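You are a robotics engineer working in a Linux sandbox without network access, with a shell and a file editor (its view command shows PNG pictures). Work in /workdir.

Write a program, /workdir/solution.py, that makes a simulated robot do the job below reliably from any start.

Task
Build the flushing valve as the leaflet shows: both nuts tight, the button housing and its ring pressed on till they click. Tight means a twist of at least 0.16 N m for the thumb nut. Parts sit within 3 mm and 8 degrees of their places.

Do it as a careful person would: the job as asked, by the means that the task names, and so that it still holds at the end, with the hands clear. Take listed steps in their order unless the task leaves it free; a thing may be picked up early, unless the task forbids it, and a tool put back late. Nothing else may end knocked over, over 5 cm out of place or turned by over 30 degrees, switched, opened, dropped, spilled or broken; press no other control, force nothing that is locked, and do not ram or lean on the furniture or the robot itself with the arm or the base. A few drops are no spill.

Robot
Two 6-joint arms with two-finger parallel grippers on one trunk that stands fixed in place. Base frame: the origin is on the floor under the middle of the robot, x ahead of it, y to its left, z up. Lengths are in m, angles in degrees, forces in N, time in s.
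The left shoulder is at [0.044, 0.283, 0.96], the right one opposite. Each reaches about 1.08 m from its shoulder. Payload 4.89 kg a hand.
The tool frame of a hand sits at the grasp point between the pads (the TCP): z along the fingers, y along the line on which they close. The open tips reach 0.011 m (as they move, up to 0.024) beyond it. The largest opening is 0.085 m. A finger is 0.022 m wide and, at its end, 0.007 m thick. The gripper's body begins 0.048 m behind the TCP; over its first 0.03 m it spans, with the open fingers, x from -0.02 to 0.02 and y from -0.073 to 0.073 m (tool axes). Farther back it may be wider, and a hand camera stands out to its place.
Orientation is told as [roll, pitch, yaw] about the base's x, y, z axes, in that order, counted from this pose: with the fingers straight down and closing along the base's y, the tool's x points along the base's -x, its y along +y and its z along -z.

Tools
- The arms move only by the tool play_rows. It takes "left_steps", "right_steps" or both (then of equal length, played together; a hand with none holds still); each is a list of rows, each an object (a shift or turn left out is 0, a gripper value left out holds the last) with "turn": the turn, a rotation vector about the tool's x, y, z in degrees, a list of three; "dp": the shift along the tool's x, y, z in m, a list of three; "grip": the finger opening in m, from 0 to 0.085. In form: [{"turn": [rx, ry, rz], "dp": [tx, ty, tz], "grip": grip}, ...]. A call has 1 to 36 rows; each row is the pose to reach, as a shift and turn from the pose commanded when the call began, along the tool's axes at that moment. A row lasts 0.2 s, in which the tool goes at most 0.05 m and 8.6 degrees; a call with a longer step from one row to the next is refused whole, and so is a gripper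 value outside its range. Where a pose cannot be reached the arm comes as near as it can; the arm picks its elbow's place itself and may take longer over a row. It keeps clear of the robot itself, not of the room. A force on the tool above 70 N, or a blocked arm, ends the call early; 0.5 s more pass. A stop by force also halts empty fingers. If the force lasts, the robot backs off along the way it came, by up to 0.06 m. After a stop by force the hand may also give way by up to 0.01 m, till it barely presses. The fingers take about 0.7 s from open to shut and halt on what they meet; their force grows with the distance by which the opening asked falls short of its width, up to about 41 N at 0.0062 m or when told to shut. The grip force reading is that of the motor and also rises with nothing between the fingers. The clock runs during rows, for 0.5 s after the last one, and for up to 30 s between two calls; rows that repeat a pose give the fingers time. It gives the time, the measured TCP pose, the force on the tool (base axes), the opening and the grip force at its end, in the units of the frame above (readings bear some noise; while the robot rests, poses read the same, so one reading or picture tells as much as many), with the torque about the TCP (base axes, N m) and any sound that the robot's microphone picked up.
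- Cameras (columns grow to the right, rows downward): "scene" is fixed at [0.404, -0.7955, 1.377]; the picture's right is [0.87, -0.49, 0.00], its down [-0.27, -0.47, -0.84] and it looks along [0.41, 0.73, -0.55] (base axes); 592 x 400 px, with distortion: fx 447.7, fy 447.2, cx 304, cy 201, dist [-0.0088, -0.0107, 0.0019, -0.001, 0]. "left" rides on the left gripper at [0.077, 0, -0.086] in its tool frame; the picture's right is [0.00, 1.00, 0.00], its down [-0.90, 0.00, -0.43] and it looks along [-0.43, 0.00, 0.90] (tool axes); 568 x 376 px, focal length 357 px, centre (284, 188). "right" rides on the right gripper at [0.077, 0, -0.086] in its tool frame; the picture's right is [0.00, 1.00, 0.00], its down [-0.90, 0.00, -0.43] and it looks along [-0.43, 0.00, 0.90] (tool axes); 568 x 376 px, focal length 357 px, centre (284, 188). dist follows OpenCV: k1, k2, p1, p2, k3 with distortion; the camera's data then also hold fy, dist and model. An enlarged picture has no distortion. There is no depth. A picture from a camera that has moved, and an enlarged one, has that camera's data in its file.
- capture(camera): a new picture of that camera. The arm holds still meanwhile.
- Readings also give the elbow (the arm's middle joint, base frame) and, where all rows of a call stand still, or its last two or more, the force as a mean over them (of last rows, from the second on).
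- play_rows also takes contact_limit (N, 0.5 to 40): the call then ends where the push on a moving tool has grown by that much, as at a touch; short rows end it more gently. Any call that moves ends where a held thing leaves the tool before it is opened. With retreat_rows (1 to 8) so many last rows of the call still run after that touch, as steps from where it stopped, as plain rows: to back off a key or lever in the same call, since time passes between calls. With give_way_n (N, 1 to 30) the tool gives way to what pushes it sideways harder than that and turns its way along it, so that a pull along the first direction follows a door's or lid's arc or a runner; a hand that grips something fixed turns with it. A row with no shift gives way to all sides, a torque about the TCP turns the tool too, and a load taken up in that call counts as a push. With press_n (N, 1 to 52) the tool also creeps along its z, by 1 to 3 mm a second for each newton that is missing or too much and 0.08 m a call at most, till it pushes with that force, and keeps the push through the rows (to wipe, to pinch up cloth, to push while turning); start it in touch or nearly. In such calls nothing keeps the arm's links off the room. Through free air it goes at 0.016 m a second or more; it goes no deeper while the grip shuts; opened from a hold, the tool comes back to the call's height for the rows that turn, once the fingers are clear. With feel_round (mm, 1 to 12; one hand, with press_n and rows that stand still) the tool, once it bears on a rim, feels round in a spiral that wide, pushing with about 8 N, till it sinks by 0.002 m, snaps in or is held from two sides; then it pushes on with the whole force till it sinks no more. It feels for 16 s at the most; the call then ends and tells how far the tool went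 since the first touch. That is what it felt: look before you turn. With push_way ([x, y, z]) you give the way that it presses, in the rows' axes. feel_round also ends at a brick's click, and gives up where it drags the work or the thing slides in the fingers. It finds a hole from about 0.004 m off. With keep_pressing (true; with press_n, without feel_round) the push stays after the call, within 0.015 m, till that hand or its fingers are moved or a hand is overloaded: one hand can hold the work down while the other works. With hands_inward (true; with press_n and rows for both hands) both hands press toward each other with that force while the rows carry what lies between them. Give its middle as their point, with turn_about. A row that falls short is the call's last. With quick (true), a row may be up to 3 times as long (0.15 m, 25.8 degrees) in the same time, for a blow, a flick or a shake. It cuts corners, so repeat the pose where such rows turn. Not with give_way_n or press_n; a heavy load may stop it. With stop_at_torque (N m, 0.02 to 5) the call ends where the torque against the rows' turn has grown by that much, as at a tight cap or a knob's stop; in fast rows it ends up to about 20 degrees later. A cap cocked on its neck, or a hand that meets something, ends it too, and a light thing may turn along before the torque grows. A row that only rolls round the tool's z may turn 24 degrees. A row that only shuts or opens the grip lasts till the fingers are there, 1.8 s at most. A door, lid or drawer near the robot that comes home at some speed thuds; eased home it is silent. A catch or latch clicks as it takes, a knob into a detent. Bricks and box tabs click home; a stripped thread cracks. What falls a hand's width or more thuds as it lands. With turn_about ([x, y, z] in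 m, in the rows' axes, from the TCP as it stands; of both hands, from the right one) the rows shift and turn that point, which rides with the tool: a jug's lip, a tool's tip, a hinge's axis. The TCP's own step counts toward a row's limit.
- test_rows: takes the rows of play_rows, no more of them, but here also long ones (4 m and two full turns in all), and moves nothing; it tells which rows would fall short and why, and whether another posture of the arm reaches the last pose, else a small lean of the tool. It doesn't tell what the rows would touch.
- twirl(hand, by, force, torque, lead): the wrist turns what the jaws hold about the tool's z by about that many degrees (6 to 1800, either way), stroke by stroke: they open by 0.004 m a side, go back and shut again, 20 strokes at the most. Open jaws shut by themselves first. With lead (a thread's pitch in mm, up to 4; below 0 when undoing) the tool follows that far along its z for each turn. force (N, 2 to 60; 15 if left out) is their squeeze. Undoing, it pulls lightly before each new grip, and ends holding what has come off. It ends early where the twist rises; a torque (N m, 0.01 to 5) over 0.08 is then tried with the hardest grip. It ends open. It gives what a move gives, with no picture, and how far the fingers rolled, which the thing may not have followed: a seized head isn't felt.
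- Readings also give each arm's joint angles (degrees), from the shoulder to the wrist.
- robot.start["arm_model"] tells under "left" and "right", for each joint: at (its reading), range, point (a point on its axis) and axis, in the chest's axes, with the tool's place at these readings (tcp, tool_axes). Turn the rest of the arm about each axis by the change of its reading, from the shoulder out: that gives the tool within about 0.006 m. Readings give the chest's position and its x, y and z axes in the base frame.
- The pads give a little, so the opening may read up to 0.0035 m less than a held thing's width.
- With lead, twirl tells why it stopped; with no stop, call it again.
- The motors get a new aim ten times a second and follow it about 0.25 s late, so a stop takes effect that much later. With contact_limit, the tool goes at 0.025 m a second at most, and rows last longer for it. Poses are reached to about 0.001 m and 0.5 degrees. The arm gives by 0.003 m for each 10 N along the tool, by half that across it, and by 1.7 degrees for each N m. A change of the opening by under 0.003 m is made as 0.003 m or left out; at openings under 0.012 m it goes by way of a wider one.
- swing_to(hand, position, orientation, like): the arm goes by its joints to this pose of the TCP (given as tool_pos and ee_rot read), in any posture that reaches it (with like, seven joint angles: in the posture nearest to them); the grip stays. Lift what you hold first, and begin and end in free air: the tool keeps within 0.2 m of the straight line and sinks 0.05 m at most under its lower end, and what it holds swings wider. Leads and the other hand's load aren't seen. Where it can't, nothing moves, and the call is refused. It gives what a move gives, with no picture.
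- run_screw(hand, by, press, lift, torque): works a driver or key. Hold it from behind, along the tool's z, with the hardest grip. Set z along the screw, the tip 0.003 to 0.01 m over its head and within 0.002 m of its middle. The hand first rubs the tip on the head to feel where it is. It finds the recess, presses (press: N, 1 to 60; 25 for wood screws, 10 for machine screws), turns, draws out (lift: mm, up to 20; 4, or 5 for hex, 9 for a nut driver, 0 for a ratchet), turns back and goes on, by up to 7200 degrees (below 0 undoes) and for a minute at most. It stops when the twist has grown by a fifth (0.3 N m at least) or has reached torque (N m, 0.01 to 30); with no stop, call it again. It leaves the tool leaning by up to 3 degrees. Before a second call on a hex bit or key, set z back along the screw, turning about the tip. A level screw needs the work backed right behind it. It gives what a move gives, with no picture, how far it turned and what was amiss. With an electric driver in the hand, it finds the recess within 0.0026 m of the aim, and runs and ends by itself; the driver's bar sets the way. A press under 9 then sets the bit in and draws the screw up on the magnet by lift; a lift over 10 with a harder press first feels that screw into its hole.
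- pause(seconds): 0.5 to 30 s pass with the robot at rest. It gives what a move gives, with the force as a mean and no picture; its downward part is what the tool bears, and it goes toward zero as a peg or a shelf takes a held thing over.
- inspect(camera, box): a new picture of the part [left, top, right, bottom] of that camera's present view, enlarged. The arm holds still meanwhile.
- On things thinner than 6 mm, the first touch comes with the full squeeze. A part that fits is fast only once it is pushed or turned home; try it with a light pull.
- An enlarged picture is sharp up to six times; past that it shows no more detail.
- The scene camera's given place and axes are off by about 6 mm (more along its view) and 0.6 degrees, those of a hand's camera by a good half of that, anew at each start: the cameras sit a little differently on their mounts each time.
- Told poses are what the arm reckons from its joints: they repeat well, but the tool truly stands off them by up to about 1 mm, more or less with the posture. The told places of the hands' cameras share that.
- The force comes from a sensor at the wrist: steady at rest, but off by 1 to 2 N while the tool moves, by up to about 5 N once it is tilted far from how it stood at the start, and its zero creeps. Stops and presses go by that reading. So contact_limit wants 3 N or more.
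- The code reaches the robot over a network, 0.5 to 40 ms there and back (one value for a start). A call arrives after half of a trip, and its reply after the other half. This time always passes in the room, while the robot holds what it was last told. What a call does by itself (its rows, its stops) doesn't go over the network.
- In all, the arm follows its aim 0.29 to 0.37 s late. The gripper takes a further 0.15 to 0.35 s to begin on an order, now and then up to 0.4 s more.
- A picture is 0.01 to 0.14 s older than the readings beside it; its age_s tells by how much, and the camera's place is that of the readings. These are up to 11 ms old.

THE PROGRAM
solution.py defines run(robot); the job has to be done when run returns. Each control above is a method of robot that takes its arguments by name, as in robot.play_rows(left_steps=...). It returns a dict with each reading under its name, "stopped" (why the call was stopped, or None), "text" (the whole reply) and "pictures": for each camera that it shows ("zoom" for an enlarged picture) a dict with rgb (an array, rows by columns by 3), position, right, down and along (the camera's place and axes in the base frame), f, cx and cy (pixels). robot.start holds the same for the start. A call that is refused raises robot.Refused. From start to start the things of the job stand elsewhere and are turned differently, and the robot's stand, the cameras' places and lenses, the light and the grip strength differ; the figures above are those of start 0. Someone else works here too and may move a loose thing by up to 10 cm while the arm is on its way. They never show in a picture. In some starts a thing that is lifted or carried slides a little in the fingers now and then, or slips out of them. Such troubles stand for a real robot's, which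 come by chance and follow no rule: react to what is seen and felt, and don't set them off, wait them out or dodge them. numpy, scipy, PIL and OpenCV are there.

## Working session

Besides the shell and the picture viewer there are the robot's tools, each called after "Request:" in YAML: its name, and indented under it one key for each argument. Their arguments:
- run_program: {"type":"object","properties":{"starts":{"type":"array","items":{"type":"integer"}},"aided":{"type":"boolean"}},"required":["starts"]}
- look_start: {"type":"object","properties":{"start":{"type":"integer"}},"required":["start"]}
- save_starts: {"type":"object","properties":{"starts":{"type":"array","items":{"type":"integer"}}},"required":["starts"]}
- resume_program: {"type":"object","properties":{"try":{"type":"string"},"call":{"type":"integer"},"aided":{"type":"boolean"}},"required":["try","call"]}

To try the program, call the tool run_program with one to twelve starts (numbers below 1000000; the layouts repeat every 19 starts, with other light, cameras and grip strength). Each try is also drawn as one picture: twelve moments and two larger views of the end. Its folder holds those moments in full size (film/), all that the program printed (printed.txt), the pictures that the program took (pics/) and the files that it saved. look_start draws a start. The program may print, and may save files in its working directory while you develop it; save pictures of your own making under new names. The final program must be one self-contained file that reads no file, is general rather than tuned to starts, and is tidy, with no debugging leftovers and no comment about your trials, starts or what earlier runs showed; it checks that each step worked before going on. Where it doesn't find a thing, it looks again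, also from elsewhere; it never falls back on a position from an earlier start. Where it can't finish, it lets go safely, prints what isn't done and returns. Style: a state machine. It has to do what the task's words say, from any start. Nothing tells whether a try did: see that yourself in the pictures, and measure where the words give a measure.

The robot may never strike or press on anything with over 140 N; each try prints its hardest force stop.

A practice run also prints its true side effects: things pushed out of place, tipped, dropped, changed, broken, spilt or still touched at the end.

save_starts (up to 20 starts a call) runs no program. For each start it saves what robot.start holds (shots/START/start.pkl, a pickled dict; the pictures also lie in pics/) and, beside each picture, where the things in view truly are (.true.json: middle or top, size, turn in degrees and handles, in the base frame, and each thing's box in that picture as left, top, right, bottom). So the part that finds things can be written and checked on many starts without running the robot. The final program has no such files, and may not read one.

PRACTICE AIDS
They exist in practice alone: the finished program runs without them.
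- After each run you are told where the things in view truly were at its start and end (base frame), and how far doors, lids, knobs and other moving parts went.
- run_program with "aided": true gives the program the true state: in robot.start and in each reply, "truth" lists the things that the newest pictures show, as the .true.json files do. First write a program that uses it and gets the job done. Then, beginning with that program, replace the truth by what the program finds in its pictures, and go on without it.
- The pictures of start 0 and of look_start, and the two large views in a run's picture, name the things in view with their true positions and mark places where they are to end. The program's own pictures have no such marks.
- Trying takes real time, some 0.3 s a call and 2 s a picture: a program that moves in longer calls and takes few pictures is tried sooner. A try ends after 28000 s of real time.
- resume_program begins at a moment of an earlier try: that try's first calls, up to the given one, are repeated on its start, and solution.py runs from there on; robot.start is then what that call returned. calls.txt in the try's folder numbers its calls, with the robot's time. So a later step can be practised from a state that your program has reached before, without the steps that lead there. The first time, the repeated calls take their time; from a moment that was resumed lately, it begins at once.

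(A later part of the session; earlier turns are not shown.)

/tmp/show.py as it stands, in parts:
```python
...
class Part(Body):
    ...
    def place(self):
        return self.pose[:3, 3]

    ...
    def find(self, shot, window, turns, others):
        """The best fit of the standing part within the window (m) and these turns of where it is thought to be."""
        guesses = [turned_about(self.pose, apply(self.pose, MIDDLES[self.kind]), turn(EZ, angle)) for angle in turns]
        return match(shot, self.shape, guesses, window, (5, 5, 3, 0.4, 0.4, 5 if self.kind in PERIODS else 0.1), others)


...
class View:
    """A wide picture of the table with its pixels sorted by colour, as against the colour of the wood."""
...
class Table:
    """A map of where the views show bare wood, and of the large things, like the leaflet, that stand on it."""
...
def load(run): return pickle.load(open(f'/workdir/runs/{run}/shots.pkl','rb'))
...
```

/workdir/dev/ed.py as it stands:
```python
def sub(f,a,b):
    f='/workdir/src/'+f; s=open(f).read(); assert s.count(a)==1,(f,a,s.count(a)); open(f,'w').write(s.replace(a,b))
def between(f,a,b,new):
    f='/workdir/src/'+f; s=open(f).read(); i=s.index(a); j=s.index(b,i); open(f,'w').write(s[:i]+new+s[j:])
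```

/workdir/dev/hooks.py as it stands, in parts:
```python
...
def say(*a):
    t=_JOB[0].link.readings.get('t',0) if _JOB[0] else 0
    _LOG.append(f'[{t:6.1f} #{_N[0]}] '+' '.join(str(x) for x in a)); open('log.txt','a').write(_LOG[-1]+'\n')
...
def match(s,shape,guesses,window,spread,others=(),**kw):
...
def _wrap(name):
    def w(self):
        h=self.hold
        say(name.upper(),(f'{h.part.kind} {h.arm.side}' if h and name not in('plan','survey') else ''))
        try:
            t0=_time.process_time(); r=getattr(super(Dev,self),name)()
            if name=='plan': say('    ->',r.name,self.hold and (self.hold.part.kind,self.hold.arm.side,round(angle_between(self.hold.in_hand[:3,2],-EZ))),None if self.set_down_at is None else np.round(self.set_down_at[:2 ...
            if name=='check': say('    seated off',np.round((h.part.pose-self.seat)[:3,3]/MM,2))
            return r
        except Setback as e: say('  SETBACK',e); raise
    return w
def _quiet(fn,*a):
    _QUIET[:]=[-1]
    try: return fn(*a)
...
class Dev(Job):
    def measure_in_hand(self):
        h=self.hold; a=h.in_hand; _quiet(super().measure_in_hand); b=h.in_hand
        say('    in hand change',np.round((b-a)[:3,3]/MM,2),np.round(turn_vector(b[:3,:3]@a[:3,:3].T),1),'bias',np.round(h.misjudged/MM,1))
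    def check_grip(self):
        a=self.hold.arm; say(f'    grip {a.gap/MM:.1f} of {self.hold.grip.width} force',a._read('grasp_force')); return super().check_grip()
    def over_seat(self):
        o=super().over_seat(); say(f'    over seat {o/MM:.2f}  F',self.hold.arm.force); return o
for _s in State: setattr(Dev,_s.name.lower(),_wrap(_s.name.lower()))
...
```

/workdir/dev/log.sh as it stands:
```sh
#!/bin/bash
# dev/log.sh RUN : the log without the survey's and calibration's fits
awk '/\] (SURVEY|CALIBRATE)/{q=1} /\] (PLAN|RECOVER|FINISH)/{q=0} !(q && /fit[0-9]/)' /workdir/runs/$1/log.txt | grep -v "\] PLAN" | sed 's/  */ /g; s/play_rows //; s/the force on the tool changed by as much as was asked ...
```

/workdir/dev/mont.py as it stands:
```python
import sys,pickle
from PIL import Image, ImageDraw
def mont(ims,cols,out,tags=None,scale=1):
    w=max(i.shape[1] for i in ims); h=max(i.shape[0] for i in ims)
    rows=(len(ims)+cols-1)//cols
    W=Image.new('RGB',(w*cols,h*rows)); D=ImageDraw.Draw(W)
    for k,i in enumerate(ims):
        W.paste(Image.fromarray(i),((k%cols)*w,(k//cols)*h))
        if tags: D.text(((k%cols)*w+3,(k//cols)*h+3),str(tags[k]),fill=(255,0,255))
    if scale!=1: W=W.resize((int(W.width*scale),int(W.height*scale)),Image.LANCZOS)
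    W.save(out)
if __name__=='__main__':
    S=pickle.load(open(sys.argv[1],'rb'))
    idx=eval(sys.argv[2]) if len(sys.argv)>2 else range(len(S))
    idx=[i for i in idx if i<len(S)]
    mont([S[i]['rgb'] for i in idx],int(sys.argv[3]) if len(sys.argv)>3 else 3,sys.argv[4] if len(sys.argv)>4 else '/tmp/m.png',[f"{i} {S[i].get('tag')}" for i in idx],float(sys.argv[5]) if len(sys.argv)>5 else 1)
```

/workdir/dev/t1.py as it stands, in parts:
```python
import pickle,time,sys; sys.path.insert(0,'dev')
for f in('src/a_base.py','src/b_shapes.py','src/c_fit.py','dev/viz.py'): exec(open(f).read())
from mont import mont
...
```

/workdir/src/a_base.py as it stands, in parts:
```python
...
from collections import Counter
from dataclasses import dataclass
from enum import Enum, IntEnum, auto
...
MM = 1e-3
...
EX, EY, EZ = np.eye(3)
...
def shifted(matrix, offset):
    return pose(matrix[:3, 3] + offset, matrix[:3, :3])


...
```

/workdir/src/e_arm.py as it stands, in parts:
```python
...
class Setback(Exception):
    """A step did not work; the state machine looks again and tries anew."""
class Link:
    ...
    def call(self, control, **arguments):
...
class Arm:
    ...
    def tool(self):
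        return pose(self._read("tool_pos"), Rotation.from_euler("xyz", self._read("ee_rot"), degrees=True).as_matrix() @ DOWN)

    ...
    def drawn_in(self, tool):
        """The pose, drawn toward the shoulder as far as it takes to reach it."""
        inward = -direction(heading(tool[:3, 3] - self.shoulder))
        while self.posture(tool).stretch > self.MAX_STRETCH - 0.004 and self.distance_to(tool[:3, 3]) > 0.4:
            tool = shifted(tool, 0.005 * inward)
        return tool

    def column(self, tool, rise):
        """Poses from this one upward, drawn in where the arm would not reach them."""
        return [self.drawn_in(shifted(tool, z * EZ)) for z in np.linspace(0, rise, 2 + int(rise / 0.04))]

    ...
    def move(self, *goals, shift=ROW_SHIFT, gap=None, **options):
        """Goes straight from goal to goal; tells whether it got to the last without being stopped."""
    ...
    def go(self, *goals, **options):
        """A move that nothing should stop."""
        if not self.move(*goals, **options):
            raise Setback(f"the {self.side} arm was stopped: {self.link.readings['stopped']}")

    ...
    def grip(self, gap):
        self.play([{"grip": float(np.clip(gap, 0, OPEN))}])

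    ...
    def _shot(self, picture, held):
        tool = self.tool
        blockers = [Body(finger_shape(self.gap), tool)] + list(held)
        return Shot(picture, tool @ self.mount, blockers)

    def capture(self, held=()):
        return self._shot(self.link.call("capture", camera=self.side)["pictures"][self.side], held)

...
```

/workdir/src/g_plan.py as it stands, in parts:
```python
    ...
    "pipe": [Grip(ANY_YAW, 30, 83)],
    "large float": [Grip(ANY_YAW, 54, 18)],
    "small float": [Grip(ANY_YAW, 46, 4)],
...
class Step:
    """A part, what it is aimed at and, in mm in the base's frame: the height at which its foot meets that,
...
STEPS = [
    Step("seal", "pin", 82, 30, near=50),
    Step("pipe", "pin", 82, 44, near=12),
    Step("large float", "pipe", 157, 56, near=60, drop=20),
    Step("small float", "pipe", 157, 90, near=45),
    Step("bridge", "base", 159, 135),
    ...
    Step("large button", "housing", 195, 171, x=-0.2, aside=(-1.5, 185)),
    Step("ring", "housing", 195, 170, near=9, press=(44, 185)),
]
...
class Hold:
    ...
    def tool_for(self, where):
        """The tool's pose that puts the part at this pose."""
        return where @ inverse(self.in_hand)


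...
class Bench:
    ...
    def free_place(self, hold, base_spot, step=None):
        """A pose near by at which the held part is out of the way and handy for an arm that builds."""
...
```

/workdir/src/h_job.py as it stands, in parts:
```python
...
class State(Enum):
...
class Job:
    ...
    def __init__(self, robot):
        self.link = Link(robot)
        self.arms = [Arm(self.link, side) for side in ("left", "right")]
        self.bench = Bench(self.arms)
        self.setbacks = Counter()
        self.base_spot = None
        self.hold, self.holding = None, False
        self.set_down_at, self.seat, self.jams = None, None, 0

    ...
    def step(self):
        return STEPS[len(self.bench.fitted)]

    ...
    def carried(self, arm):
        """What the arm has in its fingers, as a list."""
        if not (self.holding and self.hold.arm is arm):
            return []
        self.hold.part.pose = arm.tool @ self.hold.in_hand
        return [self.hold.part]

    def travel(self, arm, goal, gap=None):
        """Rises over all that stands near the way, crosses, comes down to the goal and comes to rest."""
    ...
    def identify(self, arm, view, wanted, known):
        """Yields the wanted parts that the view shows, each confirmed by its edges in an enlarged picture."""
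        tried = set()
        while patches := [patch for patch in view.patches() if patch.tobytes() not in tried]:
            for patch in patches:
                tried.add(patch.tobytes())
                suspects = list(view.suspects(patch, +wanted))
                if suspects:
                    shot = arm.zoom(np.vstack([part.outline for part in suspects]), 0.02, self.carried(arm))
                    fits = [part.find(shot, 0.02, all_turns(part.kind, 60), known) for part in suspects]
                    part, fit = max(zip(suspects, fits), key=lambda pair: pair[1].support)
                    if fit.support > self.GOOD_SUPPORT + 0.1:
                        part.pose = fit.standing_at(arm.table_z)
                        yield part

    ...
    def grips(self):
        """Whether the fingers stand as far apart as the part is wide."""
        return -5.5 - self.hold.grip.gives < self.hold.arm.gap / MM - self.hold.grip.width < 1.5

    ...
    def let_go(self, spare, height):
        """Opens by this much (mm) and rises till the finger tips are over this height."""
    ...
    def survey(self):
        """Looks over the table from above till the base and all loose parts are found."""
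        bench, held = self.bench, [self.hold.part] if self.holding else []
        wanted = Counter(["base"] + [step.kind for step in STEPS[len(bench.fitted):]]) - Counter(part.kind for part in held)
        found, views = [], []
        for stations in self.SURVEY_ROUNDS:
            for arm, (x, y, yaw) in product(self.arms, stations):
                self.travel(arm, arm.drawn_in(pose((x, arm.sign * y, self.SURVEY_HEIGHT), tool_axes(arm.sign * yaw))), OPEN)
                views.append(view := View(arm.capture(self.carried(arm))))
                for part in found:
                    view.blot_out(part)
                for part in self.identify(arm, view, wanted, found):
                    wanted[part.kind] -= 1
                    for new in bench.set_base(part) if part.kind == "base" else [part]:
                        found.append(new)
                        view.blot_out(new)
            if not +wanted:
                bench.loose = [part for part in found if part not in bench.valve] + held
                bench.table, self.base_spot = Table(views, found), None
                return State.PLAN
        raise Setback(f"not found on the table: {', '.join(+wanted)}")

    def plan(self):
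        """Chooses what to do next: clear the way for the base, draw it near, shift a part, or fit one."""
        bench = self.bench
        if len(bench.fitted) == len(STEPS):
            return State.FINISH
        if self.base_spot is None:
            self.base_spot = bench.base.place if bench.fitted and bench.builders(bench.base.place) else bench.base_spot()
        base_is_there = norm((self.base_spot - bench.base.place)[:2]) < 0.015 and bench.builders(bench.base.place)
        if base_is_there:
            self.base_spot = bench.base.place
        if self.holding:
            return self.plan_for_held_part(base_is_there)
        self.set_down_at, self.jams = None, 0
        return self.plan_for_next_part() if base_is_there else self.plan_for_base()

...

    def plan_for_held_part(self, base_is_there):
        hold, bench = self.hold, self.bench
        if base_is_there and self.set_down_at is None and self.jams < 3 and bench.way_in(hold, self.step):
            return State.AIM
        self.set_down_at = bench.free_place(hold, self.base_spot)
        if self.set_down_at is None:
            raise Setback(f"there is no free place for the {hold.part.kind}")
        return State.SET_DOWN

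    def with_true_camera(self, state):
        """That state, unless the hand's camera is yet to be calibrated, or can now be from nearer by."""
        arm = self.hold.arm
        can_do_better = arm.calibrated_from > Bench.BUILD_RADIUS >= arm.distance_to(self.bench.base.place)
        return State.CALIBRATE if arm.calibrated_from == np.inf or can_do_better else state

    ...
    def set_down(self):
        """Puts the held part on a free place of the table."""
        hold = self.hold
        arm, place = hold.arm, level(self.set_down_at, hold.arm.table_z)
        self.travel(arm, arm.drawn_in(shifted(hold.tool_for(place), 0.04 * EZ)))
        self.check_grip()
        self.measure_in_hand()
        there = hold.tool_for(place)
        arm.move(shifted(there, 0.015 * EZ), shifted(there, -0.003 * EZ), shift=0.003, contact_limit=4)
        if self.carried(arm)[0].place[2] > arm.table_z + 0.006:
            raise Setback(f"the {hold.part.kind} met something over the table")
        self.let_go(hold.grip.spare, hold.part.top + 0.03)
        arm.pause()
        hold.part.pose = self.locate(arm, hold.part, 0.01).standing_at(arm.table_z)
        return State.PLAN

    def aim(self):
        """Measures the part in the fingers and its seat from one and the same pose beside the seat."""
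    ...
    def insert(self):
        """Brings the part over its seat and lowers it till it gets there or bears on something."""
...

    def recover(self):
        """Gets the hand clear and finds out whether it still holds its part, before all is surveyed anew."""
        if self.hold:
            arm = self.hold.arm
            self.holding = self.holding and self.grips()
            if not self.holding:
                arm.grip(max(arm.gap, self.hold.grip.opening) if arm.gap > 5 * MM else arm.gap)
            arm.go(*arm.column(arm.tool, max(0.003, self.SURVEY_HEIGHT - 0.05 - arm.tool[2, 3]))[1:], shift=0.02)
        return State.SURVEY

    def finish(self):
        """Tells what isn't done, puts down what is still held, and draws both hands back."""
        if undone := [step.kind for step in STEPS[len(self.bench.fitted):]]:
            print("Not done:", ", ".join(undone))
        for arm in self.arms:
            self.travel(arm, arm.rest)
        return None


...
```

View /workdir/runs/019_start4/film.png

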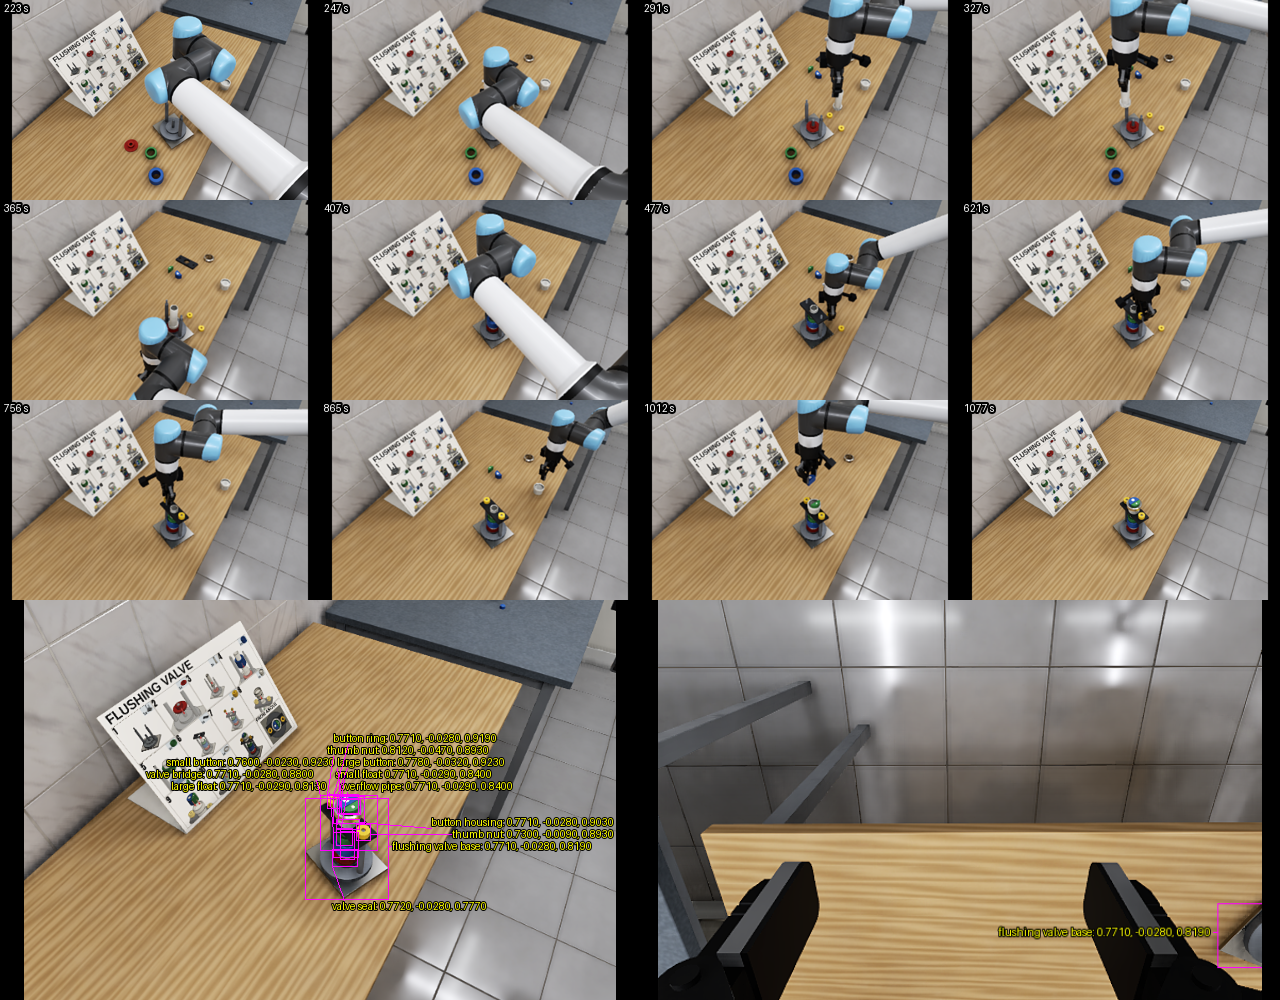

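```bash
cd /workdir && cat > /tmp/e.py <<'E'
from ed import *
sub('g_plan.py','Step("ring", "housing", 195, 170, near=9, press=(44, 185))','Step("ring", "housing", 195, 171, near=9, press=(44, 186))')
sub('h_job.py','''        self.base_spot = None
        self.hold, self.holding''','''        self.surveyed, self.base_spot = False, None
        self.hold, self.holding''')
sub('h_job.py','''        bench, held = self.bench, [self.hold.part] if self.holding else []
        wanted = Counter(["base"] + [step.kind for step in STEPS[len(bench.fitted):]]) - Counter(part.kind for part in held)
''','''        bench = self.bench
        wanted = Counter(["base"] + [step.kind for step in STEPS[len(bench.fitted):]])
''')
sub('h_job.py','View(arm.capture(self.carried(arm)))','View(arm.capture())')
sub('e_arm.py','''    def capture(self, held=()):
        return self._shot(self.link.call("capture", camera=self.side)["pictures"][self.side], held)''','''    def capture(self):
        return self._shot(self.link.call("capture", camera=self.side)["pictures"][self.side], ())''')
sub('h_job.py','''                bench.loose = [part for part in found if part not in bench.valve] + held
                bench.table, self.base_spot = Table(views, found), None
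''','''                bench.loose = [part for part in found if part not in bench.valve]
                bench.table, self.base_spot, self.surveyed = Table(views, found), None, True
''')
sub('h_job.py','for part in suspects]), 0.02, self.carried(arm))','for part in suspects]), 0.02)')
sub('h_job.py','''            return State.FINISH
        if self.base_spot is None:''','''            return State.FINISH
        if not self.surveyed:
            return State.SURVEY
        if self.base_spot is None:''')
sub('h_job.py','''        if self.holding:
            return self.plan_for_held_part(base_is_there)
''','')
between('h_job.py','    def plan_for_held_part','    def with_true_camera','')
between('h_job.py','''        self.travel(arm, arm.drawn_in(shifted(hold.tool_for(place), 0.04 * EZ)))''','''        self.let_go(hold.grip.spare, hold.part.top + 0.03)''','''        self.travel(arm, arm.drawn_in(shifted(hold.tool_for(place), 0.04 * EZ)))
        for _ in range(2):
            self.check_grip()
            with suppress(Setback):
                self.measure_in_hand()
            if self.carried(arm)[0].place[2] > arm.table_z + 0.005:
                there = hold.tool_for(place)
                arm.move(shifted(there, 0.012 * EZ), shifted(there, -0.003 * EZ), shift=0.003, contact_limit=4)
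            if self.carried(arm)[0].place[2] < arm.table_z + 0.005:
                break
        else:
            raise Setback(f"the {hold.part.kind} met something over the table")
''')
sub('a_base.py','from dataclasses','from contextlib import suppress\nfrom dataclasses')
between('h_job.py','    def recover','    def finish','''    def recover(self):
        """Gets the hand clear and sets down what it still holds, so that all can be surveyed anew."""
        self.surveyed = False
        if not self.hold:
            return State.SURVEY
        arm = self.hold.arm
        self.holding = self.holding and self.grips()
        if self.holding:
            self.carried(arm)
            self.set_down_at = self.bench.free_place(self.hold, self.base_spot)
            if self.set_down_at is None:
                raise Setback(f"there is no free place for the {self.hold.part.kind}")
            return State.SET_DOWN
        arm.grip(max(arm.gap, self.hold.grip.opening) if arm.gap > 5 * MM else arm.gap)
        arm.go(*arm.column(arm.tool, max(0.003, self.SURVEY_HEIGHT - 0.05 - arm.tool[2, 3]))[1:], shift=0.02)
        return State.SURVEY

''')
s=open('/workdir/dev/hooks.py').read()
s=s.replace("except Setback as e: say('  SETBACK',e); raise","""except Setback as e:
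            say('  SETBACK',e)
            if name=='survey' and STOP_AT_SURVEY: self.setbacks[len(self.bench.fitted)]=99
            raise""").replace("_N=[0]","_N=[0]; STOP_AT_SURVEY=True")
open('/workdir/dev/hooks.py','w').write(s)
E
PYTHONPATH=dev python3 /tmp/e.py && dev/build.sh dev/truth.py dev/hooks.py && cat > dev/sum.sh <<'E'
#!/bin/bash
# dev/sum.sh PREFIX : unusual events of all runs with that prefix
cd /workdir/runs; for r in $1*; do echo "== $r $(tail -1 $r/log.txt | cut -c1-14)"; python3 - $r <<'P'
import sys,re
st=''
for l in open(sys.argv[1]+'/log.txt'):
    l=re.sub(r'  +',' ',l.strip()); h,b=l.split('] ',1); n=h.split('#')[1]
    if re.match(r'[A-Z_]{3,}\b',b) and not b.startswith('SETBACK'): st=b; continue
    out=None
    if b.startswith('SETBACK'): out=b[8:].split('; the comm')[0]
    elif 'left the tool' in b or 'thud' in b or 'crack' in b: out='LOST/THUD '+b[b.find(' z '):]
    elif b.startswith('in hand change'):
        v=[float(x) for x in re.findall(r'-?\d+\.\d*',b)]
        if max(map(abs,v[:3]))>1.8 or max(map(abs,v[3:6]))>2: out=b.split(' bias')[0]
    elif b.startswith('seated off'):
        v=[float(x) for x in re.findall(r'-?\d+\.\d*',b)]
        if max(map(abs,v))>1.3: out=b
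    elif b.startswith('over seat'):
        v=float(b.split()[2]); k=' '.join(st.split()[1:-1])
        if v>{'seal':50,'large float':22,'nut':8.5,'ring':4,'housing':3}.get(k,1.5): out=b
    elif b.startswith('fit') and not st.startswith(('SURVEY',)):
        if float(re.search(r'sup (\S+)',b).group(1))<0.68: out=b.split(' d ')[0]
    elif 'press_n' in b and '20' not in b.split('}')[0]: out=b.split(' F ')[0]
    if out: print(f'  #{n} {st}: {out}'[:170])
P
done
E
chmod +x dev/sum.sh
```

```text
(no output)
```

Request:
run_program:
  starts: [0,1,2,3,5,6,7,8]

```text
start 0: the program ran to its end; ended at 542 s after 370 calls; force stops 0; side effects: none; picture: runs/020_start0/film.png
truly, at the start (base frame, m): flushing valve base middle [0.895, 0.195, 0.819], turned -33.0 degrees; valve seal middle [0.688, 0.178, 0.747], turned 80.0 degrees; overflow pipe middle [0.689, 0.082, 0.796], turned -177.0 degrees; large float middle [0.85, 0.042, 0.757], turned -159.0 degrees; small float middle [0.685, -0.115, 0.75], turned -19.0 degrees; valve bridge middle [0.815, -0.15, 0.745], turned -40.0 degrees; large button middle [0.701, -0.204, 0.752], turned -161.0 degrees; small button middle [0.724, -0.351, 0.752], turned 109.0 degrees; thumb nut middle [0.884, -0.039, 0.748], turned -146.0 degrees; thumb nut middle [0.648, -0.18, 0.748], turned -72.0 degrees; button housing middle [0.826, -0.31, 0.758], turned 152.0 degrees; button ring middle [0.81, -0.427, 0.747], turned -167.0 degrees
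truly, at the end (base frame, m): flushing valve base middle [0.756, 0.045, 0.819], turned 19.0 degrees; valve seal middle [0.756, 0.044, 0.82], turned -11.0 degrees; overflow pipe middle [0.659, 0.26, 0.796], turned -178.0 degrees; large float middle [0.765, 0.23, 0.757], turned -158.0 degrees; small float middle [0.685, -0.115, 0.75], turned -19.0 degrees; valve bridge middle [0.815, -0.15, 0.745], turned -40.0 degrees; large button middle [0.701, -0.204, 0.752], turned -161.0 degrees; small button middle [0.724, -0.351, 0.752], turned 109.0 degrees; thumb nut middle [0.884, -0.039, 0.748], turned -146.0 degrees; thumb nut middle [0.648, -0.18, 0.748], turned -72.0 degrees; button housing middle [0.826, -0.31, 0.758], turned 152.0 degrees; button ring middle [0.81, -0.427, 0.747], turned -167.0 degrees
draw_base: the base is not where it was
check: the seal is not where it was
survey: not found on the table: seal
Not done: seal, pipe, large float, small float, bridge, nut, nut, housing, small button, large button, ring

start 1: the program ran to its end; ended at 1150 s after 614 calls; force stops 0; side effects: none; picture: runs/020_start1/film.png
truly, at the start (base frame, m): flushing valve base middle [0.811, -0.158, 0.819], turned 103.0 degrees; valve seal middle [0.913, 0.128, 0.747], turned -48.0 degrees; overflow pipe middle [0.649, 0.034, 0.796], turned 62.0 degrees; large float middle [0.779, 0.092, 0.757], turned -138.0 degrees; small float middle [0.898, -0.024, 0.75], turned 41.0 degrees; valve bridge middle [0.908, -0.344, 0.745], turned 143.0 degrees; large button middle [0.929, -0.125, 0.752], turned 41.0 degrees; small button middle [0.643, -0.447, 0.752], turned -37.0 degrees; thumb nut middle [0.803, -0.303, 0.748], turned 67.0 degrees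; thumb nut middle [0.76, -0.024, 0.748], turned -74.0 degrees; button housing middle [0.66, -0.556, 0.758], turned -88.0 degrees; button ring middle [0.723, -0.406, 0.747], turned 168.0 degrees
truly, at the end (base frame, m): flushing valve base middle [0.807, -0.157, 0.819], turned 108.0 degrees; valve seal middle [0.807, -0.157, 0.777], turned -73.0 degrees; overflow pipe middle [0.807, -0.157, 0.841], turned 20.0 degrees; large float middle [0.806, -0.158, 0.813], turned 171.0 degrees; small float middle [0.806, -0.157, 0.84], turned -16.0 degrees; valve bridge middle [0.807, -0.156, 0.88], turned 108.0 degrees; large button middle [0.81, -0.164, 0.923], turned 107.0 degrees; small button middle [0.803, -0.146, 0.923], turned 107.0 degrees; thumb nut middle [0.821, -0.2, 0.893], turned 40.0 degrees; thumb nut middle [0.793, -0.114, 0.893], turned -106.0 degrees; button housing middle [0.807, -0.156, 0.903], turned -86.0 degrees; button ring middle [0.807, -0.156, 0.919], turned 156.0 degrees
pick: the small float is not where it was
insert: the bridge caught on its way in
press: the right arm was stopped: stopped in row 4 (right hand): the held thing left the tool; the commanded pose is now the measured one
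survey: not found on the table: ring
Not done: ring

start 2: the program ran to its end; ended at 520 s after 363 calls; force stops 0; side effects: none; picture: runs/020_start2/film.png
truly, at the start (base frame, m): flushing valve base middle [0.946, -0.035, 0.819], turned 95.0 degrees; valve seal middle [0.677, -0.052, 0.747], turned 172.0 degrees; overflow pipe middle [0.692, 0.05, 0.796], turned -40.0 degrees; large float middle [0.904, 0.127, 0.757], turned 49.0 degrees; small float middle [0.756, 0.292, 0.75], turned -40.0 degrees; valve bridge middle [0.776, -0.208, 0.745], turned -53.0 degrees; large button middle [0.808, -0.01, 0.752], turned 148.0 degrees; small button middle [0.775, -0.464, 0.752], turned -157.0 degrees; thumb nut middle [0.748, -0.378, 0.748], turned 88.0 degrees; thumb nut middle [0.681, -0.208, 0.748], turned 44.0 degrees; button housing middle [0.666, -0.347, 0.758], turned 47.0 degrees; button ring middle [0.868, -0.398, 0.747], turned 57.0 degrees
truly, at the end (base frame, m): flushing valve base middle [0.755, -0.063, 0.819], turned 32.0 degrees; valve seal middle [0.756, -0.063, 0.821], turned 68.0 degrees; overflow pipe middle [0.692, 0.05, 0.796], turned -40.0 degrees; large float middle [0.904, 0.127, 0.757], turned 49.0 degrees; small float middle [0.756, 0.292, 0.75], turned -40.0 degrees; valve bridge middle [0.78, -0.25, 0.745], turned -53.0 degrees; large button middle [0.803, 0.091, 0.752], turned 148.0 degrees; small button middle [0.775, -0.464, 0.752], turned -157.0 degrees; thumb nut middle [0.748, -0.378, 0.748], turned 88.0 degrees; thumb nut middle [0.681, -0.208, 0.748], turned 44.0 degrees; button housing middle [0.666, -0.347, 0.758], turned 47.0 degrees; button ring middle [0.868, -0.398, 0.747], turned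 57.0 degrees
draw_base: the base is not where it was
check: the seal is not where it was
survey: not found on the table: seal
Not done: seal, pipe, large float, small float, bridge, nut, nut, housing, small button, large button, ring

start 3: the program ran to its end; ended at 1113 s after 581 calls; force stops 0; side effects: none; picture: runs/020_start3/film.png
truly, at the start (base frame, m): flushing valve base middle [0.822, -0.119, 0.819], turned 113.0 degrees; valve seal middle [0.858, 0.015, 0.747], turned -92.0 degrees; overflow pipe middle [0.95, 0.048, 0.796], turned 100.0 degrees; large float middle [0.855, 0.132, 0.757], turned -138.0 degrees; small float middle [0.692, 0.138, 0.75], turned 162.0 degrees; valve bridge middle [0.972, -0.211, 0.745], turned 81.0 degrees; large button middle [0.685, -0.161, 0.752], turned 10.0 degrees; small button middle [0.977, -0.4, 0.752], turned -128.0 degrees; thumb nut middle [0.787, -0.362, 0.748], turned 140.0 degrees; thumb nut middle [0.653, -0.391, 0.748], turned 6.0 degrees; button housing middle [0.966, -0.087, 0.758], turned -113.0 degrees; button ring middle [0.878, -0.391, 0.747], turned -113.0 degrees
truly, at the end (base frame, m): flushing valve base middle [0.818, -0.12, 0.819], turned 116.0 degrees; valve seal middle [0.818, -0.121, 0.777], turned -46.0 degrees; overflow pipe middle [0.818, -0.12, 0.841], turned 67.0 degrees; large float middle [0.818, -0.121, 0.813], turned 176.0 degrees; small float middle [0.818, -0.121, 0.84], turned 114.0 degrees; valve bridge middle [0.819, -0.119, 0.88], turned -64.0 degrees; large button middle [0.822, -0.127, 0.923], turned 115.0 degrees; small button middle [0.814, -0.108, 0.923], turned 116.0 degrees; thumb nut middle [0.838, -0.161, 0.893], turned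 106.0 degrees; thumb nut middle [0.799, -0.08, 0.893], turned -24.0 degrees; button housing middle [0.819, -0.119, 0.903], turned -165.0 degrees; button ring middle [0.819, -0.119, 0.919], turned -12.0 degrees
pick: the housing is not where it was

start 5: the program ran to its end; ended at 1195 s after 671 calls; force stops 0; side effects: none; picture: runs/020_start5/film.png
truly, at the start (base frame, m): flushing valve base middle [0.905, -0.267, 0.819], turned -99.0 degrees; valve seal middle [0.637, -0.034, 0.747], turned 122.0 degrees; overflow pipe middle [0.729, 0.113, 0.796], turned -155.0 degrees; large float middle [0.922, -0.053, 0.757], turned 0.0 degrees; small float middle [0.681, 0.193, 0.75], turned 172.0 degrees; valve bridge middle [0.755, -0.059, 0.745], turned 84.0 degrees; large button middle [0.711, -0.164, 0.752], turned 96.0 degrees; small button middle [0.669, -0.347, 0.752], turned -71.0 degrees; thumb nut middle [0.825, -0.034, 0.748], turned -144.0 degrees; thumb nut middle [0.737, -0.214, 0.748], turned 97.0 degrees; button housing middle [0.688, -0.469, 0.758], turned -178.0 degrees; button ring middle [0.894, -0.413, 0.747], turned -66.0 degrees
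truly, at the end (base frame, m): flushing valve base middle [0.894, -0.279, 0.819], turned -107.0 degrees; valve seal middle [0.894, -0.279, 0.777], turned 56.0 degrees; overflow pipe middle [0.893, -0.28, 0.84], turned 113.0 degrees; large float middle [0.893, -0.28, 0.813], turned 28.0 degrees; small float middle [0.893, -0.28, 0.84], turned 172.0 degrees; valve bridge middle [0.893, -0.279, 0.88], turned 74.0 degrees; large button middle [0.892, -0.287, 0.923], turned 74.0 degrees; small button middle [0.896, -0.268, 0.923], turned 74.0 degrees; thumb nut middle [0.907, -0.236, 0.893], turned -113.0 degrees; thumb nut middle [0.881, -0.322, 0.893], turned 116.0 degrees; button housing middle [0.893, -0.279, 0.903], turned -125.0 degrees; button ring middle [0.893, -0.279, 0.919], turned -180.0 degrees
insert: the seal caught on its way in
insert: the seal caught on its way in
insert: the seal caught on its way in
insert: the seal does not go in
pick: the nut is not where it was
insert: the large button caught on its way in
press: the right arm was stopped: stopped in row 4 (right hand): the held thing left the tool; the commanded pose is now the measured one
survey: not found on the table: ring
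Not done: ring

start 6: the program ran to its end; ended at 559 s after 406 calls; force stops 0; side effects: none; picture: runs/020_start6/film.png
truly, at the start (base frame, m): flushing valve base middle [0.83, -0.088, 0.819], turned 6.0 degrees; valve seal middle [0.697, 0.353, 0.747], turned -159.0 degrees; overflow pipe middle [0.689, -0.013, 0.796], turned -118.0 degrees; large float middle [0.754, 0.191, 0.757], turned -133.0 degrees; small float middle [0.72, 0.078, 0.75], turned -116.0 degrees; valve bridge middle [0.937, -0.335, 0.745], turned -38.0 degrees; large button middle [0.98, 0.041, 0.752], turned 136.0 degrees; small button middle [0.698, -0.114, 0.752], turned -83.0 degrees; thumb nut middle [0.841, 0.138, 0.748], turned -74.0 degrees; thumb nut middle [0.862, -0.228, 0.748], turned 119.0 degrees; button housing middle [0.766, -0.38, 0.758], turned -113.0 degrees; button ring middle [0.699, -0.217, 0.747], turned 90.0 degrees
truly, at the end (base frame, m): flushing valve base middle [0.83, -0.089, 0.819], turned 7.0 degrees; valve seal middle [0.83, -0.089, 0.777], turned -155.0 degrees; overflow pipe middle [0.83, -0.089, 0.84], turned 174.0 degrees; large float middle [0.83, -0.089, 0.813], turned -159.0 degrees; small float middle [0.83, -0.089, 0.84], turned -109.0 degrees; valve bridge middle [0.892, -0.162, 0.75], turned 9.0 degrees; large button middle [0.667, 0.118, 0.752], turned 135.0 degrees; small button middle [0.698, -0.114, 0.752], turned -83.0 degrees; thumb nut middle [0.794, 0.05, 0.748], turned -74.0 degrees; thumb nut middle [0.862, -0.228, 0.748], turned 119.0 degrees; button housing middle [0.766, -0.38, 0.758], turned -113.0 degrees; button ring middle [0.699, -0.217, 0.747], turned 90.0 degrees
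pick: the large float is not where it was
aim: the right arm was stopped: stopped in row 18 (right hand): the held thing left the tool; the commanded pose is now the measured one
survey: not found on the table: bridge
Not done: bridge, nut, nut, housing, small button, large button, ring

start 7: the program ran to its end; ended at 412 s after 275 calls; force stops 0; side effects: none; picture: runs/020_start7/film.png
truly, at the start (base frame, m): flushing valve base middle [0.902, -0.069, 0.819], turned -33.0 degrees; valve seal middle [0.706, 0.366, 0.747], turned -127.0 degrees; overflow pipe middle [0.925, 0.1, 0.796], turned -167.0 degrees; large float middle [0.74, 0.172, 0.757], turned -68.0 degrees; small float middle [0.74, 0.028, 0.75], turned 84.0 degrees; valve bridge middle [0.872, -0.234, 0.745], turned -83.0 degrees; large button middle [0.824, 0.191, 0.752], turned -134.0 degrees; small button middle [0.689, -0.183, 0.752], turned -127.0 degrees; thumb nut middle [0.791, 0.095, 0.748], turned -16.0 degrees; thumb nut middle [0.781, -0.111, 0.748], turned -70.0 degrees; button housing middle [0.769, -0.173, 0.758], turned 80.0 degrees; button ring middle [0.748, -0.34, 0.747], turned 7.0 degrees
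truly, at the end (base frame, m): flushing valve base middle [0.781, 0.004, 0.819], turned -34.0 degrees; valve seal middle [0.706, 0.366, 0.747], turned -127.0 degrees; overflow pipe middle [0.831, 0.093, 0.763], turned -73.0 degrees; large float middle [0.74, 0.172, 0.757], turned -68.0 degrees; small float middle [0.659, 0.079, 0.75], turned 89.0 degrees; valve bridge middle [0.872, -0.234, 0.745], turned -83.0 degrees; large button middle [0.824, 0.191, 0.752], turned -134.0 degrees; small button middle [0.689, -0.183, 0.752], turned -127.0 degrees; thumb nut middle [0.833, 0.125, 0.748], turned -26.0 degrees; thumb nut middle [0.781, -0.111, 0.748], turned -70.0 degrees; button housing middle [0.769, -0.173, 0.758], turned 80.0 degrees; button ring middle [0.748, -0.34, 0.747], turned 7.0 degrees
set_down: the left arm was stopped: stopped in row 7 (left hand): the held thing left the tool; the commanded pose is now the measured one
survey: not found on the table: pipe
Not done: seal, pipe, large float, small float, bridge, nut, nut, housing, small button, large button, ring

start 8: the program ran to its end; ended at 1159 s after 590 calls; force stops 0; side effects: none; picture: runs/020_start8/film.png
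truly, at the start (base frame, m): flushing valve base middle [0.887, 0.035, 0.819], turned 98.0 degrees; valve seal middle [0.707, 0.129, 0.747], turned -40.0 degrees; overflow pipe middle [0.966, 0.299, 0.796], turned 64.0 degrees; large float middle [0.856, 0.163, 0.757], turned -125.0 degrees; small float middle [0.741, 0.471, 0.75], turned 96.0 degrees; valve bridge middle [0.959, -0.16, 0.745], turned 36.0 degrees; large button middle [0.841, -0.122, 0.752], turned -148.0 degrees; small button middle [0.736, -0.028, 0.752], turned 30.0 degrees; thumb nut middle [0.716, -0.081, 0.748], turned 173.0 degrees; thumb nut middle [0.743, -0.204, 0.748], turned 102.0 degrees; button housing middle [0.834, -0.277, 0.758], turned 115.0 degrees; button ring middle [0.713, -0.324, 0.747], turned 104.0 degrees
truly, at the end (base frame, m): flushing valve base middle [0.786, 0.012, 0.819], turned 143.0 degrees; valve seal middle [0.786, 0.012, 0.777], turned -17.0 degrees; overflow pipe middle [0.785, 0.012, 0.841], turned 87.0 degrees; large float middle [0.785, 0.011, 0.813], turned -130.0 degrees; small float middle [0.785, 0.012, 0.84], turned 58.0 degrees; valve bridge middle [0.786, 0.013, 0.88], turned -37.0 degrees; large button middle [0.779, 0.018, 0.923], turned -37.0 degrees; small button middle [0.795, 0.007, 0.923], turned -37.0 degrees; thumb nut middle [0.822, -0.015, 0.893], turned 140.0 degrees; thumb nut middle [0.75, 0.039, 0.893], turned 83.0 degrees; button housing middle [0.786, 0.013, 0.903], turned 108.0 degrees; button ring middle [0.786, 0.013, 0.919], turned 67.0 degrees
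```

```bash
cd /workdir && dev/sum.sh 020
```

```text
== 020_start0 [ 536.7 #366] 
  #158 DRAW_BASE base left: fit47 base sup 0.22
  #158 DRAW_BASE base left: the base is not where it was
  #293 CHECK seal left: fit88 seal sup 0.26
  #293 CHECK seal left: the seal is not where it was
  #366 SURVEY: not found on the table: seal
== 020_start1 [1144.4 #610] 
  #122 PICK small float right: fit41 small float sup 0.04
  #122 PICK small float right: the small float is not where it was
  #341 INSERT bridge right: over seat 23.91 F [-0.6 0. -1.1]
  #446 PRESS housing right: play_rows {'press_n': 50} stopped= None ['heard=snap']
  #495 AIM large button right: in hand change [-1.23 -0.09 2.38] [0.1 1.9 0.2]
  #544 PRESS ring right: play_rows {'press_n': 50} stopped= None ['heard=snap']
  #545 PRESS ring right: LOST/THUD  z [0.8072, -0.1564, 0.9525] gap 0.0445
  #545 PRESS ring right: the right arm was stopped: stopped in row 4 (right hand): the held thing left the tool
  #610 SURVEY: not found on the table: ring
== 020_start2 [ 514.2 #359] 
  #124 DRAW_BASE base right: fit40 base sup 0.39
  #124 DRAW_BASE base right: the base is not where it was
  #286 CHECK seal left: fit90 seal sup 0.39
  #286 CHECK seal left: the seal is not where it was
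  #359 SURVEY: not found on the table: seal
== 020_start3 [1105.8 #577] 
  #147 PICK housing right: fit50 housing sup 0.15
  #147 PICK housing right: the housing is not where it was
  #486 PRESS housing right: play_rows {'press_n': 50} stopped= None ['heard=snap']
  #535 AIM large button right: in hand change [-0.46 0.15 1.67] [ 0.1 2.1 -0.1]
== 020_start5 [1189.6 #667] 
  #157 INSERT seal right: over seat 52.50 F [ 2. -0.6 5.2]
  #168 INSERT seal right: over seat 51.88 F [-0.7 -0.1 3.2]
  #179 INSERT seal right: over seat 50.63 F [0.9 0. 0.2]
  #179 INSERT seal right: the seal does not go in
  #394 CHECK nut right: seated off [-1.47 1.18 0. ]
  #397 PICK nut right: fit120 nut sup 0.09
  #397 PICK nut right: the nut is not where it was
  #496 PRESS housing right: play_rows {'press_n': 50} stopped= None ['heard=snap']
  #552 INSERT large button right: over seat 8.87 F [-0.8 -0.6 1.1]
  #600 PRESS ring right: play_rows {'press_n': 50} stopped= None ['heard=snap']
  #601 PRESS ring right: LOST/THUD  z [0.8943, -0.2781, 0.9501] gap 0.0409
  #601 PRESS ring right: the right arm was stopped: stopped in row 4 (right hand): the held thing left the tool
  #667 SURVEY: not found on the table: ring
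== 020_start6 [ 552.7 #402] 
  #95 PICK large float left: fit35 large float sup 0.18
  #95 PICK large float left: the large float is not where it was
  #330 AIM bridge right: LOST/THUD  z [0.8572, -0.1619, 0.9416] gap 0.0368
  #330 AIM bridge right: the right arm was stopped: stopped in row 18 (right hand): the held thing left the tool
  #402 SURVEY: not found on the table: bridge
== 020_start7 [ 406.0 #271] 
  #196 SET_DOWN pipe left: LOST/THUD  z [0.9104, 0.1089, 0.9881] gap 0.0
  #196 SET_DOWN pipe left: the left arm was stopped: stopped in row 7 (left hand): the held thing left the tool
  #271 SURVEY: not found on the table: pipe
== 020_start8 [1151.2 #586] 
  #150 DRAW_BASE base left: fit50 base sup 0.51
  #497 PRESS housing right: play_rows {'press_n': 50} stopped= None ['heard=snap']
```

```bash
cd /workdir && ls runs/020_start6/film | head -20; ls runs/020_start6/pics | tail -3; dev/log.sh 020_start6 170 | tail -12 | head -8; dev/log.sh 020_start7 170 | tail -16 | head -12; dev/log.sh 020_start0 170 | tail -18 | head -14; dev/log.sh 020_start2 170 | tail -18 | head -14;  dev/log.sh 020_start5 170 | grep -A42 -m1 "PICK seal" | grep -v "base sup\|grip"
```

```text
00_0s.png
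01_24s.png
02_51s.png
03_81s.png
04_108s.png
05_139s.png
06_177s.png
07_224s.png
08_282s.png
09_373s.png
10_464s.png
11_559s.png
444_right.png
447_right.json
447_right.png
[ 435.6 #318] PICK bridge right
[ 440.6 #321] fit98 bridge sup 0.98 d [5.3 1.5 0.4] r [0. 0.1 0. ] at [ 936.7 -335.7 740.4]
[ 442.9 #324] fit99 bridge sup 0.94 d [ 0.4 -0.4 -0.4] r [-0. -0.1 0. ] at [ 936.9 -336. 740.4]
[ 447.4 #328] grip 48.0 of 48 force 58.9
[ 448.6 #329] grip 48.0 of 48 force 59.1
[ 448.6 #329] AIM bridge right
[ 452.8 #330] {} stopped= the held thing left the tool; the commanded pose is now the measured o ['heard=thud'] F [-0.5, -0.7, -0.4] T [0.08, -0.07, 0.01] z [0.8572, -0.1
[ 452.8 #330] SETBACK the right arm was stopped: stopped in row 18 (right hand): the held thing left the tool; the commanded pose is now the measured one
[ 236.5 #154] -> CALIBRATE ('pipe', 'left', 15) [0.9 0.17] 1.2s
[ 236.5 #154] CALIBRATE pipe left
[ 293.9 #184] mount 9 [ 5.27 2.89 -3.52] [ 0.44 -0.06 -0. ] base [781.8 4.2 741.3] [-1.3e-03 -2.0e-04 1.0e+00] miss 0.27
[ 293.9 #184] -> PICK ('pipe', 'left', 15) [0.9 0.17] 1.2s
[ 293.9 #184] PICK pipe left
[ 300.6 #187] fit59 pipe sup 0.88 d [-1.4 4.7 0.8] r [-0.1 -0.1 0. ] at [925.1 100.1 740.8]
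[ 303.8 #190] fit60 pipe sup 0.90 d [-0. 0.5 -0.3] r [-0.1 -0.1 0. ] at [925.1 100.6 741. ]
[ 308.2 #194] grip 29.9 of 30 force 59.6
[ 309.4 #195] grip 29.9 of 30 force 37.9
[ 309.4 #195] SET_DOWN pipe left
[ 311.2 #196] {} stopped= the held thing left the tool; the commanded pose is now the measured o [] F [-1.6, -0.3, 0.7] T [0.06, -0.21, 0.06] z [0.9104, 0.1089, 0.9881] g
[ 311.2 #196] SETBACK the left arm was stopped: stopped in row 7 (left hand): the held thing left the tool; the commanded pose is now the measured one
[ 428.1 #278] grip 21.9 of 26 force 40.8
[ 428.1 #278] AIM seal left
[ 434.7 #281] grip 21.6 of 26 force 40.8
[ 434.7 #282] fit85 seal sup 0.93 d [-0.2 -0.2 0.6] r [0.1 0.2 0. ] at [791.4 27.7 918.9]
[ 434.7 #282] in hand change [ 0.09 -0.22 -0.63] [-0. 0.2 -0. ] bias [-0.1 -0. 0.2]
[ 434.7 #283] fit86 base sup 0.92 d [0.5 0.4 0.7] r [-0. -0.1 0.1] at [756. 45.4 742.1]
[ 434.7 #284] fit87 pin sup 0.93 d [-0.3 0.1 0. ] r [ 0. 0. -0.] at [755.9 45.4 741.3]
[ 434.7 #284] INSERT seal left
[ 442.9 #288] {'contact_limit': 5} stopped= TOUCH [] F [-0.2, 0.2, 0.1] T [-0.02, -0.03, 0.0] z [0.7557, 0.0456, 0.85] gap 0.0204
[ 442.9 #288] grip 20.4 of 26 force 40.5
[ 442.9 #288] over seat 49.83 F [-0.2 0.2 0.1]
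[ 442.9 #288] CHECK seal left
[ 448.6 #293] fit88 seal sup 0.26 d [-3.9 1.7 2.2] r [ 0. -0. -0.] at [752. 47.1 773.5]
[ 448.6 #293] SETBACK the seal is not where it was
[ 402.1 #269] grip 19.6 of 26 force 49.1
[ 402.1 #269] AIM seal left
[ 408.7 #272] grip 19.6 of 26 force 48.8
[ 408.7 #273] fit87 seal sup 0.97 d [-0.7 0.5 -0.3] r [ 0.3 -0.1 -0. ] at [ 745.6 -102.4 918.7]
[ 408.7 #273] in hand change [ 0.31 -0.75 0.31] [0. 0.3 0. ] bias [-0. -0. 0.]
[ 408.7 #274] fit88 base sup 0.95 d [0.3 0.7 0.8] r [-0. -0.2 0.1] at [755.9 -63. 742.6]
[ 408.7 #275] fit89 pin sup 0.98 d [-0.2 0.1 -0. ] r [ 0. 0. -0.] at [755.7 -63. 741.8]
[ 408.7 #275] INSERT seal left
[ 418.9 #281] {'contact_limit': 5} stopped= TOUCH [] F [0.5, -0.1, 0.2] T [-0.01, 0.08, 0.0] z [0.7561, -0.0623, 0.8509] gap 0.0207
[ 418.9 #281] grip 20.7 of 26 force 48.1
[ 418.9 #281] over seat 48.40 F [ 0.5 -0.1 0.2]
[ 418.9 #281] CHECK seal left
[ 424.5 #286] fit90 seal sup 0.39 d [0.2 2.8 0.5] r [ 0. 0. -0.] at [755.9 -60.2 772.3]
[ 424.5 #286] SETBACK the seal is not where it was
[ 204.3 #132] PICK seal right
[ 213.3 #137] fit49 seal sup 0.97 d [-0.5 -4.4 0.5] r [-0.1 0. -0. ] at [637.2 -34. 740.5]
[ 215.4 #140] fit50 seal sup 0.96 d [-0.1 0.6 -0.2] r [-0.1 0.1 0. ] at [637. -33.5 740.9]
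[ 221.6 #145] AIM seal right
[ 228.9 #149] fit51 seal sup 0.94 d [-0.3 0.5 -0.2] r [-0.2 0.2 0. ] at [ 926.2 -258.9 917.3]
[ 228.9 #149] in hand change [0.05 0.59 0.21] [ 0. 0.3 -0. ] bias [-0.1 -0. 0.2]
[ 228.9 #151] fit53 pin sup 0.95 d [-0.3 -0. -0. ] r [-0. -0. -0.] at [ 891.9 -279.4 741. ]
[ 228.9 #151] INSERT seal right
[ 238.8 #157] {'contact_limit': 5} stopped= TOUCH [] F [2.0, -0.6, 5.2] T [0.07, 0.23, -0.02] z [0.8919, -0.2801, 0.8525] gap 0.0182
[ 238.8 #157] over seat 52.50 F [ 2. -0.6 5.2]
[ 238.8 #157] AIM seal right
[ 242.3 #160] fit54 seal sup 0.93 d [-0. -0. 1.7] r [ 0.2 -0.3 -0. ] at [ 926.3 -259.3 916.2]
[ 242.3 #160] in hand change [ 0.02 0.01 -1.69] [ 0. -0.4 -0. ] bias [-0.1 -0. 0.2]
[ 242.3 #162] fit56 pin sup 0.90 d [-0.2 -0. -0. ] r [-0. -0. 0.] at [ 891.7 -279.3 741. ]
[ 242.3 #162] INSERT seal right
[ 252.1 #168] {'contact_limit': 5} stopped= TOUCH [] F [-0.7, -0.1, 3.2] T [0.03, 0.12, -0.02] z [0.8911, -0.2794, 0.8502] gap 0.0172
[ 252.1 #168] over seat 51.88 F [-0.7 -0.1 3.2]
[ 252.1 #168] AIM seal right
[ 255.6 #171] fit57 seal sup 0.93 d [ 0.7 0.4 -0.7] r [ 0. 0. -0.] at [ 928.3 -259. 915.7]
[ 255.6 #171] in hand change [-0.76 -0.01 0.66] [-0. 0. 0.] bias [-0.1 -0. 0.2]
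[ 255.6 #173] fit59 pin sup 0.93 d [-0.2 -0.1 -0. ] r [-0. -0. 0.] at [ 892. -279.4 741. ]
[ 255.6 #173] INSERT seal right
[ 265.4 #179] {'contact_limit': 5} stopped= TOUCH [] F [0.9, 0.0, 0.2] T [-0.03, 0.12, -0.01] z [0.8908, -0.2801, 0.8496] gap 0.0175
[ 265.4 #179] over seat 50.63 F [0.9 0. 0.2]
[ 265.4 #179] SETBACK the seal does not go in
[ 265.4 #179] RECOVER seal right
[ 265.4 #179] SET_DOWN seal right
[ 271.1 #182] fit60 seal sup 0.91 d [ 0. 0.1 -0.3] r [0.1 0. 0. ] at [ 750.8 -280.3 779.9]
[ 271.1 #182] in hand change [-0.08 0.05 0.33] [-0.1 -0. -0. ] bias [-0.1 -0. 0.2]
[ 275.2 #183] {'contact_limit': 4} stopped= TOUCH [] F [-0.2, 0.2, 1.3] T [-0.03, -0.04, 0.0] z [0.7486, -0.2804, 0.7689] gap 0.0172
[ 278.6 #187] fit61 seal sup 0.99 d [ 0.1 -0.3 0.3] r [-0.2 0.1 -0. ] at [ 749.6 -280. 740.9]
```

```bash
cd /workdir && python3 - <<'E'
import pickle,sys
sys.path.insert(0,'dev')
from mont import mont
ims=[];tags=[]
for r,idx in (('020_start0',(88,)),('020_start2',(90,))):
    S=pickle.load(open(f'runs/{r}/shots.pkl','rb'))
    for i in idx: ims.append(S[i]['rgb']);tags.append(r)
from PIL import Image
import numpy as np
for r in ('020_start6','020_start7'):
    im=Image.open(f'runs/{r}/film.png'); ims.append(np.array(im.crop((24,600,616,1000)).convert('RGB').resize((568,376))));tags.append(r)
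mont(ims,2,'/tmp/m.png',tags,1)
E
```

```text
(no output)
```

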